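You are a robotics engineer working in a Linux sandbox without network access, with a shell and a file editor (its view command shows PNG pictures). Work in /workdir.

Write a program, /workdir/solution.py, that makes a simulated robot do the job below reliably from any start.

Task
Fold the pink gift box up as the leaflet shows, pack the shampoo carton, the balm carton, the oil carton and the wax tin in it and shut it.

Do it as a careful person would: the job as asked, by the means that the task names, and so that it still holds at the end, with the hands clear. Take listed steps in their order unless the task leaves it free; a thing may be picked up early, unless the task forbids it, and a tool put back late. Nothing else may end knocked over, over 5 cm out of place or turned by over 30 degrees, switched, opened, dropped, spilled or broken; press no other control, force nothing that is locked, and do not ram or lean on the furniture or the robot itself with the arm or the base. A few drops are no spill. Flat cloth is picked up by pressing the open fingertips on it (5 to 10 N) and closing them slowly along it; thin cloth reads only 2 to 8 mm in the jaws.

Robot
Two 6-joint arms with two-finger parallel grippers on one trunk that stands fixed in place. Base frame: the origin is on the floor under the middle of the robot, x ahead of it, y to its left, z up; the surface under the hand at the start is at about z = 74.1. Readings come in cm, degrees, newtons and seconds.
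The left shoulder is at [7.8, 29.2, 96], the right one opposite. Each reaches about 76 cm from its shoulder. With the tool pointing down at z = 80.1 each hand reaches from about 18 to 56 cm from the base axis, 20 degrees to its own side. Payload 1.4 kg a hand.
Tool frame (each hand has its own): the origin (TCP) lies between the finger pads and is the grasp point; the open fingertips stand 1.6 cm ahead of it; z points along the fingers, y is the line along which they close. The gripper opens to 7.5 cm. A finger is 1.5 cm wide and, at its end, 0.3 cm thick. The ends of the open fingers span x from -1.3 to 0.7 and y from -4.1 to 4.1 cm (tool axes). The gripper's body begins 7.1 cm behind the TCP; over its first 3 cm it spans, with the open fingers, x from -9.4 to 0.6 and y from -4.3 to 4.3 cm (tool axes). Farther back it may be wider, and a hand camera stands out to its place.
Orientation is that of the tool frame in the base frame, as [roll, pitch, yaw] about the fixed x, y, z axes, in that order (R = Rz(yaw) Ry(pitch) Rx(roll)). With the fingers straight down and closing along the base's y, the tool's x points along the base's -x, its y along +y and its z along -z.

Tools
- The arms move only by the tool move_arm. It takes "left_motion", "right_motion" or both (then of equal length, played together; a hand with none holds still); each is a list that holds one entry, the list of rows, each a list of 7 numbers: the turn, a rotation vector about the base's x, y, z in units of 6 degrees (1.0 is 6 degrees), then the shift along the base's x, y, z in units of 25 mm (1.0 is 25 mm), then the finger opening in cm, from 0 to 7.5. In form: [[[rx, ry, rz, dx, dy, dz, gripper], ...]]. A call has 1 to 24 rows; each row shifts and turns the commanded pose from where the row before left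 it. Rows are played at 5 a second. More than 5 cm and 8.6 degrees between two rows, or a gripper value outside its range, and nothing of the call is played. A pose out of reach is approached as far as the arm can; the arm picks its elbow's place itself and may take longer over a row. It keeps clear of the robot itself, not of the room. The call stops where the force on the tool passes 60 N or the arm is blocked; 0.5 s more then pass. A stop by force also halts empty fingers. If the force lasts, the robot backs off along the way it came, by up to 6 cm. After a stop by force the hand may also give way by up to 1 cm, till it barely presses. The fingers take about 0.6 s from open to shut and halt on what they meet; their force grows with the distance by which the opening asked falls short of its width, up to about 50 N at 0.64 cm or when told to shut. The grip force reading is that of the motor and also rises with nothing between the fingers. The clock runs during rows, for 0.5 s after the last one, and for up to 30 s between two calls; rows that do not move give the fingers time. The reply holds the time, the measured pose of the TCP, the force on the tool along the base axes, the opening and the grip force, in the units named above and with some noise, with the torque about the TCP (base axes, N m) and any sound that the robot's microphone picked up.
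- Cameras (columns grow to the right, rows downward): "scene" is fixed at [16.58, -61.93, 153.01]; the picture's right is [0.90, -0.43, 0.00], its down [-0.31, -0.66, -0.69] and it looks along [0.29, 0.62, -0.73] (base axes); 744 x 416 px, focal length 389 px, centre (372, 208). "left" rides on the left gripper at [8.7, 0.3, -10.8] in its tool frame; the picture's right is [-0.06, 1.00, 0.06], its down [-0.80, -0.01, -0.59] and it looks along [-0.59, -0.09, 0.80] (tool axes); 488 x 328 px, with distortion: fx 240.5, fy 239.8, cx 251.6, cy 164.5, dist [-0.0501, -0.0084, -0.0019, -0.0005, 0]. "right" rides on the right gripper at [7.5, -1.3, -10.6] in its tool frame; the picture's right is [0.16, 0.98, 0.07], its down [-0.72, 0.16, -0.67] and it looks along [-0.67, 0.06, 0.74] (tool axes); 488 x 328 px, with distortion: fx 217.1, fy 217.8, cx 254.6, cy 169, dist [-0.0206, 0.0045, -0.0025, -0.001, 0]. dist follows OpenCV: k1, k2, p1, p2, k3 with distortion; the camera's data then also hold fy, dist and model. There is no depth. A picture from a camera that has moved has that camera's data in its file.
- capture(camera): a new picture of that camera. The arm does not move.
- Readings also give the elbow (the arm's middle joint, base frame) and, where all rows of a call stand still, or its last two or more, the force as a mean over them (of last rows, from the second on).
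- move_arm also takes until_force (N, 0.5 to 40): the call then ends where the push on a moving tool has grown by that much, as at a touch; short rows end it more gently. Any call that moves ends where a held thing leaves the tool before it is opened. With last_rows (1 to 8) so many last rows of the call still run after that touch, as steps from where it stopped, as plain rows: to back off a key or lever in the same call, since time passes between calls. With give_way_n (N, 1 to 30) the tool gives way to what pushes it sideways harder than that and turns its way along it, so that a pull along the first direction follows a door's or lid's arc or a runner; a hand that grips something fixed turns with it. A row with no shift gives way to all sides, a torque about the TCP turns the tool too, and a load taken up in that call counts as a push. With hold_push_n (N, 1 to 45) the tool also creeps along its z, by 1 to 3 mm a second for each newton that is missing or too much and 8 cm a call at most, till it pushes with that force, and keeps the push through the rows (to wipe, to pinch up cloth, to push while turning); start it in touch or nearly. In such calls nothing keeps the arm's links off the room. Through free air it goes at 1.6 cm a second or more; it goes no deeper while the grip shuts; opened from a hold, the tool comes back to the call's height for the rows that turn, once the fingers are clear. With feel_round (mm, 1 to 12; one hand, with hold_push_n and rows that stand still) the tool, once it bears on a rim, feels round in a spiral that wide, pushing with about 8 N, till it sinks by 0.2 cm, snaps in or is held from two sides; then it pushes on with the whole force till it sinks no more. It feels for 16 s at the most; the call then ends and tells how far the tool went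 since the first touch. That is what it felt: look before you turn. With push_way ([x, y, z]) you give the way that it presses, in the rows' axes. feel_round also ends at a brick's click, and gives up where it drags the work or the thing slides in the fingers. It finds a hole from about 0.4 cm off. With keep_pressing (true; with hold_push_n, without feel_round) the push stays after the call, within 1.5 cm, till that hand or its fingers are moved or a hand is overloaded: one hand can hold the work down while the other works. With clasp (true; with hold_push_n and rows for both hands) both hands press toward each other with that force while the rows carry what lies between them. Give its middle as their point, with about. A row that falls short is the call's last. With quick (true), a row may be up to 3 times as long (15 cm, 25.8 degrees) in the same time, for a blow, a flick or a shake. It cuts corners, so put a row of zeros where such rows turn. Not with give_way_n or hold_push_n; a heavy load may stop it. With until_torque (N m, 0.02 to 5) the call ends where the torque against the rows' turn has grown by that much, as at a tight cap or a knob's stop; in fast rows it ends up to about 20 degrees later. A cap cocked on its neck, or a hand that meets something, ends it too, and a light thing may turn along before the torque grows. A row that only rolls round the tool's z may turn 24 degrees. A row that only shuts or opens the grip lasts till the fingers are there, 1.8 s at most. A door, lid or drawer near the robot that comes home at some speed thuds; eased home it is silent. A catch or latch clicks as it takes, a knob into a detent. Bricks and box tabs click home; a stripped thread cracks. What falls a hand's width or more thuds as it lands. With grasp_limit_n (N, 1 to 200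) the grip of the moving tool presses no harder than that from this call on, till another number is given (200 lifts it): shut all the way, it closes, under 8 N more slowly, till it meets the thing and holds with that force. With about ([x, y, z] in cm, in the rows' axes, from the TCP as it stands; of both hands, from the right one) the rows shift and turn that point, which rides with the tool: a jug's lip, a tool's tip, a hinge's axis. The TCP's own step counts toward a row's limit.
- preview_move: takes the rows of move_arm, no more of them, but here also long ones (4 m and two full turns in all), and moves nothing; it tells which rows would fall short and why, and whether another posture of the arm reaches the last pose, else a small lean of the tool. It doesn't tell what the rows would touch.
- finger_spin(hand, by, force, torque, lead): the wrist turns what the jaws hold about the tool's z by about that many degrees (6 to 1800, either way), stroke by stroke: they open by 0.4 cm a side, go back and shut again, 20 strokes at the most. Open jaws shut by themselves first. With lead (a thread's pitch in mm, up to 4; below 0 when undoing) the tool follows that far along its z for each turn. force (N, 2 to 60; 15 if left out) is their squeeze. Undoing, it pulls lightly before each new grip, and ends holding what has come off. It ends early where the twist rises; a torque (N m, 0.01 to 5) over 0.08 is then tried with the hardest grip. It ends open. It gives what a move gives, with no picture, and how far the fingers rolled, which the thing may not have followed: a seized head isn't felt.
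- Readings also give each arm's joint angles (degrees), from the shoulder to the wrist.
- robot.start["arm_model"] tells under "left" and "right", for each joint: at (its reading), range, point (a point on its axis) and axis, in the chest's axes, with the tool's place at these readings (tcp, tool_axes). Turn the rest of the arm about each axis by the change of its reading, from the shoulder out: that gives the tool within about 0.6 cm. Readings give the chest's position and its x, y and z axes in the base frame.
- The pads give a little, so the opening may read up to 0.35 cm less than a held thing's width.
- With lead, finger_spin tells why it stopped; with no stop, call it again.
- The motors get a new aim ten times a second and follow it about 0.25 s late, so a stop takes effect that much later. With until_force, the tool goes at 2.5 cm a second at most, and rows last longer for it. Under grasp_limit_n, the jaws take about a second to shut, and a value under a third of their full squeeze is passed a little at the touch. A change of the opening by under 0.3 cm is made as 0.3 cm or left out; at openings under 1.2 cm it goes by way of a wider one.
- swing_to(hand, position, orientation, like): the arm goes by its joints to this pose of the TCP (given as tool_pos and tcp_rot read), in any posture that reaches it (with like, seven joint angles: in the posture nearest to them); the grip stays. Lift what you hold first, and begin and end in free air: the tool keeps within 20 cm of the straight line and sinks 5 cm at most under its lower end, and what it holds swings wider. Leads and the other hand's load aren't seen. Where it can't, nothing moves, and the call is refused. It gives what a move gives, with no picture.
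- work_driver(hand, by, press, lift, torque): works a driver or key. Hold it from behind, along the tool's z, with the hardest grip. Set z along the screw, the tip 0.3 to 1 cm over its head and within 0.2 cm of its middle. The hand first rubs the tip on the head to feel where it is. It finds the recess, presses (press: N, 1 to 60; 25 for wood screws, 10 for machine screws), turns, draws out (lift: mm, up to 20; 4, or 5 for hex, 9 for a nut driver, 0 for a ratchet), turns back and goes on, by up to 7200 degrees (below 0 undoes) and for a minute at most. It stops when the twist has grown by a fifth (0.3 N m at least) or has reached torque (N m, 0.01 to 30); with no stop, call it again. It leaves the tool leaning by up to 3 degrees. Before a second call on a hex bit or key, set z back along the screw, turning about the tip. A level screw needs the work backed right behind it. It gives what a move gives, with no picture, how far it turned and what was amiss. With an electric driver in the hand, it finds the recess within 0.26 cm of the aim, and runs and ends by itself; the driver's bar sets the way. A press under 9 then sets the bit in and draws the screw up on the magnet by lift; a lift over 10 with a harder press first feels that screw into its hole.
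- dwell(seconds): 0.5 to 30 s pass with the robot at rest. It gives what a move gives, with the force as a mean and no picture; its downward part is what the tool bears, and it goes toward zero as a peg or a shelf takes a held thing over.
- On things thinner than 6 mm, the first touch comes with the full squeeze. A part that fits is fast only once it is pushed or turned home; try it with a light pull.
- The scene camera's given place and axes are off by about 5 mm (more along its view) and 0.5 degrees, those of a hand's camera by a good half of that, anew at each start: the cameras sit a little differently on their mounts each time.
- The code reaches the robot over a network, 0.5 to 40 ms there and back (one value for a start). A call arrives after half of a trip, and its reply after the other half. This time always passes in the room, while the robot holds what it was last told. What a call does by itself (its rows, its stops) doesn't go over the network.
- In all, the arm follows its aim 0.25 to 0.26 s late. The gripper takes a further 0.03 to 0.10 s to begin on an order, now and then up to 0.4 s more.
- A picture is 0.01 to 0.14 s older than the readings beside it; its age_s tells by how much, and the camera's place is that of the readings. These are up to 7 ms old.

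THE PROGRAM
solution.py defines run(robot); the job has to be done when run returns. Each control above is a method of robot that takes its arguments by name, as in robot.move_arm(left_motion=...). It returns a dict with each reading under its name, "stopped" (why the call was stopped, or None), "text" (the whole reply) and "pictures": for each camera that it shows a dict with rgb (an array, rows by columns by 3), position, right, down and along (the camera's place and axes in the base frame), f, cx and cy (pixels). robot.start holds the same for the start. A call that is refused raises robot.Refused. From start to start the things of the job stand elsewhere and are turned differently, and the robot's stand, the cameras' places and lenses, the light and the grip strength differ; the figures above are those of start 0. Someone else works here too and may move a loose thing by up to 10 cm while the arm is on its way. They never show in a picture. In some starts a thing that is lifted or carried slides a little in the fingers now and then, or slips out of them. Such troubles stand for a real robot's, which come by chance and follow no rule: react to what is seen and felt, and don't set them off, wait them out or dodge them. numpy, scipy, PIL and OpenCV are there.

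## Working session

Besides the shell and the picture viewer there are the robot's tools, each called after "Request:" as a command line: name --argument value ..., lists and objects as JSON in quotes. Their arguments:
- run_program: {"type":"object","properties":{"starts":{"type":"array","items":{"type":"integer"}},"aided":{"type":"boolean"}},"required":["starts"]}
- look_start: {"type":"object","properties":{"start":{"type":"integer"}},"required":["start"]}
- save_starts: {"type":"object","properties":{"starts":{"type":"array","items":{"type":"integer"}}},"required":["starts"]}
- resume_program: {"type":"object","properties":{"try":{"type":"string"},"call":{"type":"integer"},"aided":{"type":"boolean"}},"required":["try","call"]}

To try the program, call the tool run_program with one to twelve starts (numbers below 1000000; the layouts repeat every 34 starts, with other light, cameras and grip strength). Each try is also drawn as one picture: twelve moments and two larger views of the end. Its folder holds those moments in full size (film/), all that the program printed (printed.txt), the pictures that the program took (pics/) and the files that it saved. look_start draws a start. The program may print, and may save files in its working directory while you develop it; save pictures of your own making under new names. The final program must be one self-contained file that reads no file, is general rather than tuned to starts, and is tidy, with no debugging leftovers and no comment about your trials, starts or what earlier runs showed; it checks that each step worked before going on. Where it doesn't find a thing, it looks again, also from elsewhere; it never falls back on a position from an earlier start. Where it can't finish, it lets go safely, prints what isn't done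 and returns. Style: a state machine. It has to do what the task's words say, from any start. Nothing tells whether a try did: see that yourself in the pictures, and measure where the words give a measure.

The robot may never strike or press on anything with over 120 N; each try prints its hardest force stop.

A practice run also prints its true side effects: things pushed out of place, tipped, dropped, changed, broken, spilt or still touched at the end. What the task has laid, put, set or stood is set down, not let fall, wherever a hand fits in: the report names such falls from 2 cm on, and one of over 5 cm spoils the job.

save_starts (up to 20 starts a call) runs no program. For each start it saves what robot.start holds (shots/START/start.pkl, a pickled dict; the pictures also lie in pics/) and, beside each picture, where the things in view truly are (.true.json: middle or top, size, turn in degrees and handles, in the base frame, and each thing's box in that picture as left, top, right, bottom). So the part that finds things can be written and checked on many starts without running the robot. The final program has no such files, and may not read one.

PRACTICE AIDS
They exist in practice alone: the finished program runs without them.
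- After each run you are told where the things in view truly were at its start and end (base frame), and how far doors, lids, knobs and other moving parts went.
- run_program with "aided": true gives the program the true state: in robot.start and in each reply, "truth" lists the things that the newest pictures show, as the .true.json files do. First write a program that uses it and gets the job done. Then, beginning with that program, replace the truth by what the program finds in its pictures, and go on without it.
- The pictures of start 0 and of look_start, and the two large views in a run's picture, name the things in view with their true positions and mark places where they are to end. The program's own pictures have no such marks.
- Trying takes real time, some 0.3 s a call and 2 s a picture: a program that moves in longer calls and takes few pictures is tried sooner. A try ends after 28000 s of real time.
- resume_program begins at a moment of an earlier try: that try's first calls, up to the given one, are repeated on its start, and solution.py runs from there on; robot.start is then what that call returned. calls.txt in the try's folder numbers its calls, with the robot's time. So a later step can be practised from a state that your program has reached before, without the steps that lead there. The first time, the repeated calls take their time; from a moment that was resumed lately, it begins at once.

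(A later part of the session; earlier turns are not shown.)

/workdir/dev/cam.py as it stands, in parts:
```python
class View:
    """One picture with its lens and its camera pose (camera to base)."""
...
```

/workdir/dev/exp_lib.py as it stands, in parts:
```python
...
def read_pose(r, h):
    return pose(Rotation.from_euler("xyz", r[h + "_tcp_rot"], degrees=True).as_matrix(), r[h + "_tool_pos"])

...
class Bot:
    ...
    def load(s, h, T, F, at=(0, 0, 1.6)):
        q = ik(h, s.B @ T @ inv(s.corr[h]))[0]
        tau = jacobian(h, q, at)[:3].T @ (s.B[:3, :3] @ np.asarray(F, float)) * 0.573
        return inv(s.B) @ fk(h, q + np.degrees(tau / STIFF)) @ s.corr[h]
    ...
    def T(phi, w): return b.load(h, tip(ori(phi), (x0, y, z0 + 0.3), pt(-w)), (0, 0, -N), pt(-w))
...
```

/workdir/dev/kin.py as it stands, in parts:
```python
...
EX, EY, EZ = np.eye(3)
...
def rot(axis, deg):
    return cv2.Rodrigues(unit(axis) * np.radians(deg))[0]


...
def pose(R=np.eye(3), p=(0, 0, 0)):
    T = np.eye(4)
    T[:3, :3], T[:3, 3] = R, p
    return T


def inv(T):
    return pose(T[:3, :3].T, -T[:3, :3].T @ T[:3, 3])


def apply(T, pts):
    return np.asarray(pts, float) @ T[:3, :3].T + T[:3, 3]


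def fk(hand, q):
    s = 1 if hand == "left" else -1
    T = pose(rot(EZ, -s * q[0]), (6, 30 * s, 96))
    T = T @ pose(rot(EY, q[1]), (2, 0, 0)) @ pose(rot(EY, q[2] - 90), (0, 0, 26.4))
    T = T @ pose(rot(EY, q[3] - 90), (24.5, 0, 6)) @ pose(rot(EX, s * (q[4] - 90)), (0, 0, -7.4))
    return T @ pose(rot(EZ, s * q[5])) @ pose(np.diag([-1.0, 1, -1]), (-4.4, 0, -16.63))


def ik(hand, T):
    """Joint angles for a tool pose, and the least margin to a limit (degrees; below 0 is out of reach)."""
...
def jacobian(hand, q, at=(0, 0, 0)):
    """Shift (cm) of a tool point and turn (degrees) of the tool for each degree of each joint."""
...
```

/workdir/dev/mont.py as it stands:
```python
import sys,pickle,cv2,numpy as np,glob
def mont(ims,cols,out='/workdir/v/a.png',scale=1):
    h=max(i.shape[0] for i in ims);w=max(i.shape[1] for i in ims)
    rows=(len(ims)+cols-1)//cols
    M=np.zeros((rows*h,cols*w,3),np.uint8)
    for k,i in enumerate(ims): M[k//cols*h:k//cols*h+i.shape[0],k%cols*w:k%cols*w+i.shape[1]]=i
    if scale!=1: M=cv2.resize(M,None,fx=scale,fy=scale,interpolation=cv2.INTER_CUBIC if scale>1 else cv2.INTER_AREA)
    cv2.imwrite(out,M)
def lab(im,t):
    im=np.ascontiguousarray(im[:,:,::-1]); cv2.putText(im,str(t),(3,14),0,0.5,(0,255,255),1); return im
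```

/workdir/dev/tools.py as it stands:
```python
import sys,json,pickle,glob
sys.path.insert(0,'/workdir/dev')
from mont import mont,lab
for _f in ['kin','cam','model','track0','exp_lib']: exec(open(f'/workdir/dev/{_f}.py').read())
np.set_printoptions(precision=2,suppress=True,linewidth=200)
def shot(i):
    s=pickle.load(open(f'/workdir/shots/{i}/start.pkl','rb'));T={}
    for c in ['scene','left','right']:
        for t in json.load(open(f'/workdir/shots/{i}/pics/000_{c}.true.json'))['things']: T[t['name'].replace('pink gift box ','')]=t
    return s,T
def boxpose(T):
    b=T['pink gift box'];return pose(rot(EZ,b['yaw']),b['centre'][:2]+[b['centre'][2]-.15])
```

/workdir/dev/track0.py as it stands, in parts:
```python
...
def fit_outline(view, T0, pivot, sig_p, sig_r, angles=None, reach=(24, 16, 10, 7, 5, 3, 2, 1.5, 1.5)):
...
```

Request:
run_program --starts '[14,5,17]' --aided true

```text
start 14: the program ran to its end; ended at 156 s after 96 calls; force stops 0; side effects: none; picture: runs/022_start14/film.png
truly, at the start (base frame, cm): pink gift box middle [39.6, -3.4, 74.2], turned -9.0 degrees; shampoo carton middle [37.3, -35.5, 75.2], turned -90.0 degrees; pink gift box inside top [39.6, -3.3, 74.4], turned -9.0 degrees; balm carton middle [54.0, 34.3, 75.1], turned 18.0 degrees; oil carton middle [52.1, -31.5, 75.1], turned -6.0 degrees; wax tin middle [44.3, 46.0, 75.2], turned -179.0 degrees; pink gift box left lid wing middle [32.6, 18.8, 74.2], turned to 0.0 degrees (shut 90.0, open 0.0); pink gift box lid middle [42.9, 16.8, 74.2], turned to 0.0 degrees (shut 90.0, open 0.0); pink gift box left back ear middle [29.9, 8.8, 74.2], turned to 0.0 degrees (shut 90.0, open 0.0); pink gift box lid flap middle [44.4, 26.3, 74.2], turned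 to 0.0 degrees (shut 90.0, open 0.0); pink gift box back wall middle [41.3, 7.0, 74.2], turned to -0.0 degrees (shut 90.0, open 0.0); pink gift box left front ear middle [26.5, -12.2, 74.2], turned to -0.0 degrees (shut 90.0, open 0.0); pink gift box wall top middle [37.5, -16.5, 74.2], turned to -0.0 degrees (shut 90.0, open 0.0); pink gift box right lid wing middle [53.3, 15.5, 74.2], turned to 0.0 degrees (shut 90.0, open 0.0); pink gift box front wall middle [37.9, -13.8, 74.2], turned to -0.0 degrees (shut 90.0, open 0.0); pink gift box inner wall middle [37.0, -19.1, 74.2], turned to 0.0 degrees (shut 90.0, open 0.0)
truly, at the end (base frame, cm): pink gift box middle [39.6, -3.4, 74.2], turned -9.0 degrees; shampoo carton middle [37.3, -35.5, 75.2], turned -90.0 degrees; pink gift box inside top [39.6, -3.3, 74.4], turned -9.0 degrees; balm carton middle [54.0, 34.3, 75.1], turned 18.0 degrees; oil carton middle [52.1, -31.5, 75.1], turned -6.0 degrees; wax tin middle [44.3, 46.0, 75.2], turned -179.0 degrees; pink gift box back wall middle [41.3, 7.0, 74.2], turned to -0.0 degrees (shut 90.0, open 0.0); pink gift box left side middle [28.2, -1.6, 74.2], turned to 0.0 degrees (shut 90.0, open 0.0); pink gift box front wall middle [37.9, -13.8, 74.2], turned to -0.0 degrees (shut 90.0, open 0.0); pink gift box right side middle [51.0, -5.3, 74.2], turned to 0.0 degrees (shut 90.0, open 0.0); pink gift box left back ear middle [29.9, 8.8, 74.2], turned to 0.0 degrees (shut 90.0, open 0.0); pink gift box wall top middle [37.5, -16.5, 74.2], turned to -0.0 degrees (shut 90.0, open 0.0); pink gift box right back ear middle [52.6, 5.1, 74.2], turned to 0.0 degrees (shut 90.0, open 0.0); pink gift box left front ear middle [26.5, -12.2, 74.2], turned to -0.0 degrees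 (shut 90.0, open 0.0); pink gift box inner wall middle [37.0, -19.1, 74.2], turned to 0.0 degrees (shut 90.0, open 0.0); pink gift box right front ear middle [49.2, -15.9, 74.2], turned to -0.0 degrees (shut 90.0, open 0.0)
truly, parts that move: pink gift box left lid wing turns from 90 (shut) to 0 (open) degrees: 0 at the start, 0 to 0 on the way, 0 at the end; pink gift box lid turns from 90 (shut) to 0 (open) degrees: 0 at the start, 0 to 0 on the way, 0 at the end; pink gift box left back ear turns from 90 (shut) to 0 (open) degrees: 0 at the start, 0 to 0 on the way, 0 at the end; pink gift box lid flap turns from 90 (shut) to 0 (open) degrees: 0 at the start, 0 to 0 on the way, 0 at the end; pink gift box back wall turns from 90 (shut) to 0 (open) degrees: -0 at the start, -0 to -0 on the way, -0 at the end; pink gift box left front ear turns from 90 (shut) to 0 (open) degrees: -0 at the start, -0 to -0 on the way, -0 at the end; pink gift box wall top turns from 90 (shut) to 0 (open) degrees: -0 at the start, -0 to -0 on the way, -0 at the end; pink gift box right lid wing turns from 90 (shut) to 0 (open) degrees: 0 at the start, 0 to 0 on the way, 0 at the end

start 5: the program ran to its end; ended at 153 s after 93 calls; force stops 0; side effects: none; picture: runs/022_start5/film.png
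truly, at the start (base frame, cm): pink gift box middle [40.0, -7.2, 74.2], turned -10.0 degrees; shampoo carton middle [45.3, -40.8, 75.1], turned 113.0 degrees; pink gift box inside top [40.0, -7.0, 74.4], turned -10.0 degrees; balm carton middle [60.4, 30.3, 75.1], turned -35.0 degrees; oil carton middle [32.7, -31.3, 75.3], turned -137.0 degrees; wax tin middle [35.8, 35.1, 75.1], turned -53.0 degrees; pink gift box wall top middle [37.6, -20.2, 74.2], turned to -0.0 degrees (shut 90.0, open 0.0); pink gift box inner wall middle [37.2, -22.8, 74.2], turned to 0.0 degrees (shut 90.0, open 0.0); pink gift box front wall middle [38.1, -17.6, 74.2], turned to -0.0 degrees (shut 90.0, open 0.0); pink gift box left front ear middle [26.8, -15.7, 74.2], turned to -0.0 degrees (shut 90.0, open 0.0); pink gift box left back ear middle [30.6, 5.2, 74.2], turned to 0.0 degrees (shut 90.0, open 0.0); pink gift box right front ear middle [49.4, -19.9, 74.2], turned to -0.0 degrees (shut 90.0, open 0.0); pink gift box left side middle [28.7, -5.1, 74.2], turned to 0.0 degrees (shut 90.0, open 0.0); pink gift box left lid wing middle [33.4, 15.2, 74.2], turned to 0.0 degrees (shut 90.0, open 0.0); pink gift box right side middle [51.3, -9.3, 74.2], turned to 0.0 degrees (shut 90.0, open 0.0); pink gift box back wall middle [41.9, 3.1, 74.2], turned to -0.0 degrees (shut 90.0, open 0.0)
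truly, at the end (base frame, cm): pink gift box middle [40.0, -7.2, 74.2], turned -10.0 degrees; shampoo carton middle [45.3, -40.8, 75.1], turned 113.0 degrees; pink gift box inside top [40.0, -7.0, 74.4], turned -10.0 degrees; balm carton middle [60.4, 30.3, 75.1], turned -35.0 degrees; oil carton middle [32.7, -31.3, 75.3], turned -137.0 degrees; wax tin middle [35.8, 35.1, 75.1], turned -53.0 degrees; pink gift box right side middle [51.3, -9.3, 74.2], turned to 0.0 degrees (shut 90.0, open 0.0); pink gift box front wall middle [38.1, -17.6, 74.2], turned to -0.0 degrees (shut 90.0, open 0.0); pink gift box back wall middle [41.9, 3.1, 74.2], turned to -0.0 degrees (shut 90.0, open 0.0); pink gift box right front ear middle [49.4, -19.9, 74.2], turned to -0.0 degrees (shut 90.0, open 0.0); pink gift box wall top middle [37.6, -20.2, 74.2], turned to -0.0 degrees (shut 90.0, open 0.0); pink gift box right back ear middle [53.2, 1.0, 74.2], turned to 0.0 degrees (shut 90.0, open 0.0); pink gift box left side middle [28.7, -5.1, 74.2], turned to 0.0 degrees (shut 90.0, open 0.0); pink gift box inner wall middle [37.2, -22.8, 74.2], turned to 0.0 degrees (shut 90.0, open 0.0); pink gift box left front ear middle [26.8, -15.7, 74.2], turned to -0.0 degrees (shut 90.0, open 0.0); pink gift box left back ear middle [30.6, 5.2, 74.2], turned to 0.0 degrees (shut 90.0, open 0.0)
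truly, parts that move: pink gift box wall top turns from 90 (shut) to 0 (open) degrees: -0 at the start, -0 to -0 on the way, -0 at the end; pink gift box inner wall turns from 90 (shut) to 0 (open) degrees: 0 at the start, 0 to 0 on the way, 0 at the end; pink gift box front wall turns from 90 (shut) to 0 (open) degrees: -0 at the start, -0 to -0 on the way, -0 at the end; pink gift box left front ear turns from 90 (shut) to 0 (open) degrees: -0 at the start, -0 to -0 on the way, -0 at the end; pink gift box left back ear turns from 90 (shut) to 0 (open) degrees: 0 at the start, 0 to 0 on the way, 0 at the end; pink gift box right front ear turns from 90 (shut) to 0 (open) degrees: -0 at the start, -0 to -0 on the way, -0 at the end; pink gift box left side turns from 90 (shut) to 0 (open) degrees: 0 at the start, 0 to 0 on the way, 0 at the end; pink gift box left lid wing turns from 90 (shut) to 0 (open) degrees: 0 at the start, 0 to 0 on the way, 0 at the end

start 17: the program ran to its end; ended at 162 s after 95 calls; force stops 0; side effects: none; picture: runs/022_start17/film.png
truly, at the start (base frame, cm): pink gift box middle [39.1, 1.4, 73.6], turned 8.0 degrees; shampoo carton middle [46.1, 48.1, 74.6], turned 1.0 degrees; pink gift box inside top [39.1, 1.5, 73.7], turned 8.0 degrees; balm carton middle [37.9, 40.3, 74.5], turned -78.0 degrees; oil carton middle [35.0, -29.3, 74.5], turned 173.0 degrees; wax tin middle [29.1, -37.9, 74.5], turned -119.0 degrees; pink gift box lid middle [36.4, 21.7, 73.6], turned to 0.0 degrees (shut 90.0, open 0.0); pink gift box left front ear middle [29.1, -10.8, 73.6], turned to -0.0 degrees (shut 90.0, open 0.0); pink gift box left lid wing middle [25.9, 20.6, 73.6], turned to 0.0 degrees (shut 90.0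, open 0.0); pink gift box lid flap middle [35.1, 31.2, 73.6], turned to 0.0 degrees (shut 90.0, open 0.0); pink gift box back wall middle [37.7, 11.8, 73.6], turned to -0.0 degrees (shut 90.0, open 0.0); pink gift box wall top middle [40.8, -11.7, 73.6], turned to -0.0 degrees (shut 90.0, open 0.0); pink gift box inner wall middle [41.2, -14.3, 73.6], turned to 0.0 degrees (shut 90.0, open 0.0); pink gift box front wall middle [40.5, -9.1, 73.6], turned to -0.0 degrees (shut 90.0, open 0.0); pink gift box left back ear middle [26.3, 10.2, 73.6], turned to 0.0 degrees (shut 90.0, open 0.0); pink gift box right lid wing middle [46.7, 23.4, 73.6], turned to 0.0 degrees (shut 90.0, open 0.0)
truly, at the end (base frame, cm): pink gift box middle [39.1, 1.4, 73.6], turned 8.0 degrees; shampoo carton middle [46.1, 48.1, 74.6], turned 1.0 degrees; pink gift box inside top [39.1, 1.5, 73.7], turned 8.0 degrees; balm carton middle [37.9, 40.3, 74.5], turned -78.0 degrees; oil carton middle [35.0, -29.3, 74.5], turned 173.0 degrees; wax tin middle [29.1, -37.9, 74.5], turned -119.0 degrees; pink gift box back wall middle [37.7, 11.8, 73.6], turned to -0.0 degrees (shut 90.0, open 0.0); pink gift box left side middle [27.7, -0.1, 73.6], turned to 0.0 degrees (shut 90.0, open 0.0); pink gift box front wall middle [40.5, -9.1, 73.6], turned to -0.0 degrees (shut 90.0, open 0.0); pink gift box right side middle [50.5, 2.9, 73.6], turned to 0.0 degrees (shut 90.0, open 0.0); pink gift box left back ear middle [26.3, 10.2, 73.6], turned to 0.0 degrees (shut 90.0, open 0.0); pink gift box wall top middle [40.8, -11.7, 73.6], turned to -0.0 degrees (shut 90.0, open 0.0); pink gift box right back ear middle [49.1, 13.3, 73.6], turned to 0.0 degrees (shut 90.0, open 0.0); pink gift box left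 front ear middle [29.1, -10.8, 73.6], turned to -0.0 degrees (shut 90.0, open 0.0); pink gift box inner wall middle [41.2, -14.3, 73.6], turned to 0.0 degrees (shut 90.0, open 0.0); pink gift box right front ear middle [51.9, -7.7, 73.6], turned to -0.0 degrees (shut 90.0, open 0.0)
truly, parts that move: pink gift box lid turns from 90 (shut) to 0 (open) degrees: 0 at the start, 0 to 0 on the way, 0 at the end; pink gift box left front ear turns from 90 (shut) to 0 (open) degrees: -0 at the start, -0 to -0 on the way, -0 at the end; pink gift box left lid wing turns from 90 (shut) to 0 (open) degrees: 0 at the start, 0 to 0 on the way, 0 at the end; pink gift box lid flap turns from 90 (shut) to 0 (open) degrees: 0 at the start, 0 to 0 on the way, 0 at the end; pink gift box back wall turns from 90 (shut) to 0 (open) degrees: -0 at the start, -0 to -0 on the way, -0 at the end; pink gift box wall top turns from 90 (shut) to 0 (open) degrees: -0 at the start, -0 to -0 on the way, -0 at the end; pink gift box inner wall turns from 90 (shut) to 0 (open) degrees: 0 at the start, 0 to 0 on the way, 0 at the end; pink gift box front wall turns from 90 (shut) to 0 (open) degrees: -0 at the start, -0 to -0 on the way, -0 at the end
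```

```bash
cd /workdir; ls runs/*/cal.pkl
```

```text
runs/022_start14/cal.pkl
runs/022_start17/cal.pkl
runs/022_start5/cal.pkl
```

```bash
cd /workdir; cat > /tmp/cal.py <<'E'
exec(open('dev/tools.py').read())
import os
def grav(h,q):
    s = 1 if h == "left" else -1
    def U(q):
        A = pose(rot(EZ, -s * q[0]), (6, 30 * s, 96)) @ pose(rot(EY, q[1]), (2, 0, 0))
        B = A @ pose(rot(EY, q[2] - 90), (0, 0, 26.4)); C = B @ pose(rot(EY, q[3] - 90), (24.5, 0, 6)); T=fk(h,q)
        return 0.0981*(1.47*apply(A,(0,0,13))[2]+0.98*apply(B,(12,0,5.4))[2]+0.47*apply(C,(-3,0,-5))[2]+0.4*apply(T,(-4.4,0,-16))[2]+0.6*apply(T,(-4.2,0,-9.5))[2])
    return np.array([(U(q+0.01*u)-U(q))/np.radians(0.01) for u in np.eye(6)])
if not os.path.exists('/tmp/cal.pk'):
    out={}
    for f in sorted(glob.glob('runs/022*/cal.pkl')):
        B,S=pickle.load(open(f,'rb'));o=[]
        for e in S:
            h=e['h'];v=View(e['pic']);M=read_pose(e['last'],h);piv=(inv(B)@M)[:3,3]
            r=fit_outline(v,inv(B)@v.T,piv,1.5,5)
            if r is None or r['n']<0.7*r['of'] or r['n']<50: continue
            q=ik(h,M)[0];J=jacobian(h,q);Rb=np.kron(np.eye(2),B[:3,:3].T)
            o.append(dict(h=h,q=q,x=r['x'],H=r['H'],J=Rb@J,g=grav(h,q),d=np.sign(e['q']-e['q0']),R=(inv(B)@M)[:3,:3],p=piv,c=(inv(B)@v.T)[:3,3],lag=e['q']-q))
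        out[f]=o;print(f,len(o))
    pickle.dump(out,open('/tmp/cal.pk','wb'))
out=pickle.load(open('/tmp/cal.pk','rb'))
def sk(v): return np.array([[0,-v[2],v[1]],[v[2],0,-v[0]],[-v[1],v[0],0]])*np.pi/180
print('grav sd',np.std([e['g'] for o in out.values() for e in o],0),np.mean([e['g'] for o in out.values() for e in o],0))
def fit(feats,show):
  allr=[]
  for f,o in out.items():
    nf=len(feats);n=4+2*(6+6*nf);A=[];W=[]
    sig=np.r_[.05,.05,.05,.3,np.tile(np.r_[[.3]*3,[.3]*3,np.concatenate([np.broadcast_to(s,6) for _,s in feats])],2)]
    H=np.diag(sig**-2.);g=np.zeros(n)
    for e in o:
        a=np.zeros((6,n));a[:3,:3]=-np.eye(3);a[:3,3]=sk(e['p'])[:,2];a[5,3]=-1
        k=4+(e['h']=='right')*(6+6*nf)
        a[:3,k:k+3]=e['R'];a[3:,k+3:k+6]=e['R'];a[:3,k+3:k+6]=-sk(e['p']-e['c'])@e['R']
        for i,(fn,_) in enumerate(feats): a[:,k+6+6*i:k+12+6*i]=e['J']*fn(e)
        w=np.linalg.inv(np.linalg.inv(e['H']+1e-3*np.eye(6))*0.5+0.15**2*e['J']@e['J'].T);A.append(a);W.append(w);H+=a.T@w@a;g+=a.T@w@e['x']
    p=np.linalg.solve(H,g);r=np.array([e['x']-a@p for e,a in zip(o,A)]);allr+=list(r)
    if show:
        for k in(4,4+6+6*nf): print(f[9:16],*[p[k+6*i:k+6*i+6] for i in range(nf+1)])
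  print('resid',1.48*np.median(abs(np.array(allr)),0))
one=(lambda e:1,2)
fit([one],1)
fit([one,(lambda e:e['g'],[.01,.3,.3,1,1,1])],0)
fit([one,(lambda e:np.tanh(e['g']/0.05),.5)],0)
fit([one,(lambda e:e['d'],.5)],0)
fit([one,(lambda e:e['g'],[.01,.3,.3,1,1,1]),(lambda e:np.tanh(e['g']/0.05),.5),(lambda e:e['d'],.5)],1)
L=np.array([e['lag']*e['d'] for o in out.values() for e in o]);print('lag',L.mean(0),L.std(0));print(np.mean([e['lag'] for o in out.values() for e in o],0))
E
python3 /tmp/cal.py | sed 's/  */ /g'
```

```text
runs/022_start14/cal.pkl 44
runs/022_start17/cal.pkl 43
runs/022_start5/cal.pkl 44
grav sd [0. 1.75 0.39 0.35 0.13 0. ] [-0. -9.71 -4.56 -0.04 -0.02 0. ]
start14 [ 0.18 0.07 -0.62 -0.03 -0.01 -0.02] [ 1.02 -0.68 1.69 -2.58 -0.53 0.45]
start14 [ 0.15 -0.38 0.42 -0.23 0.06 0.07] [-0.96 2.05 -3.25 5.57 2.71 -0.67]
start17 [-0.12 -0.24 0.07 -0.31 0.34 0.01] [ 0.76 -0.39 1.05 -1.15 1.6 1.95]
start17 [ 0.01 -0.15 -0.6 -0.04 0.54 -0.06] [ 0.8 0.94 -1.11 1.71 3.35 -4.17]
start5/ [ 0.09 0.02 -0.08 0.32 -0.3 -0.09] [-0.7 0.52 -0.21 1.49 0.2 3.67]
start5/ [ 0.12 0.04 -0.46 -0.12 0.2 0.04] [ 0.4 0.06 0.57 -0.51 1.62 1.95]
resid [0.23 0.21 0.2 0.48 0.44 0.35]
resid [0.2 0.17 0.17 0.4 0.39 0.35]
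resid [0.22 0.17 0.2 0.45 0.48 0.32]
resid [0.23 0.15 0.17 0.5 0.44 0.36]
start14 [ 0.17 0.06 -0.46 -0.08 -0.04 -0.02] [ 0.89 -1.7 1.19 -2.34 -0.58 0.37] [ 0. -0.08 -0.1 -0.75 -0.25 0.08] [ 0. 0.11 -0.07 0.15 -0.1 0.41] [-0.04 -0.05 -0.18 -0.13 0.01 -0.12]
start14 [ 0.16 -0.42 0.4 -0.19 0.05 0.08] [-0.82 2.43 -3.94 5.75 2.64 -0.64] [ 0. 0.03 -0.12 -0.9 0.87 0.43] [ 0. -0.15 0.25 -0. 0.17 2.16] [-0.24 -0.02 0.05 0.03 -0.2 -0.02]
start17 [-0.1 -0.24 0.16 -0.26 0.37 0.01] [ 0.67 -1.06 0.48 -0.85 1.66 1.86] [ 0. -0.07 -0.08 -0.94 0.24 0.08] [ 0. 0.07 -0.03 0.15 -0.08 0.38] [-0.06 -0.04 -0.05 -0.06 0.05 -0.02]
start17 [ 0. -0.2 -0.57 -0.03 0.5 -0.05] [ 0.81 0.88 -1.45 2.03 3.27 -4.17] [ 0. -0.02 0.01 -0.58 0.63 0.27] [ 0. -0.06 0.09 -0.11 -0.04 1.37] [-0.2 -0.1 0.07 -0.02 -0.19 0.09]
start5/ [ 0.08 0.01 0.05 0.26 -0.2 -0.09] [-0.69 0.09 -1.13 1.56 0.19 3.67] [-0. -0.02 -0.22 -0.64 0.56 0.08] [-0. -0.01 0.07 0.03 -0.18 0.37] [-0.09 -0.05 -0.05 0.02 -0.16 -0.07]
start5/ [ 0.13 0.03 -0.31 -0.15 0.2 0.04] [ 0.33 -0.63 -0.34 -0.3 1.55 1.92] [ 0. -0.05 -0.2 0.05 -0.16 0.06] [ 0. 0.04 0.02 -0.13 -0.27 0.28] [-0.13 -0.02 0.02 -0.15 0.01 -0.08]
resid [0.18 0.15 0.17 0.43 0.53 0.34]
lag [0.11 0.39 0.26 0.22 0.21 0.23] [0.18 0.31 0.49 0.41 0.14 0.24]
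[-0.04 -0.07 0. 0. -0.01 -0.08]
```

```bash
cd /workdir; ls runs/021_start14/film; python3 - <<'E'
exec(open('dev/tools.py').read())
fs=sorted(glob.glob('runs/021_start14/pics/*_right.png'))
g=sorted(glob.glob('runs/021_start14/film/*.png'))
mont([lab(cv2.imread(f)[:,:,::-1],f[-13:]) for f in [fs[-3],fs[-1]]]+[cv2.imread(g[-1])[60:388,130:618]],3)
E
```

```text
00_114s.png
01_115s.png
02_131s.png
03_141s.png
04_158s.png
05_167s.png
06_191s.png
07_224s.png
08_268s.png
09_312s.png
10_388s.png
11_388s.png
```

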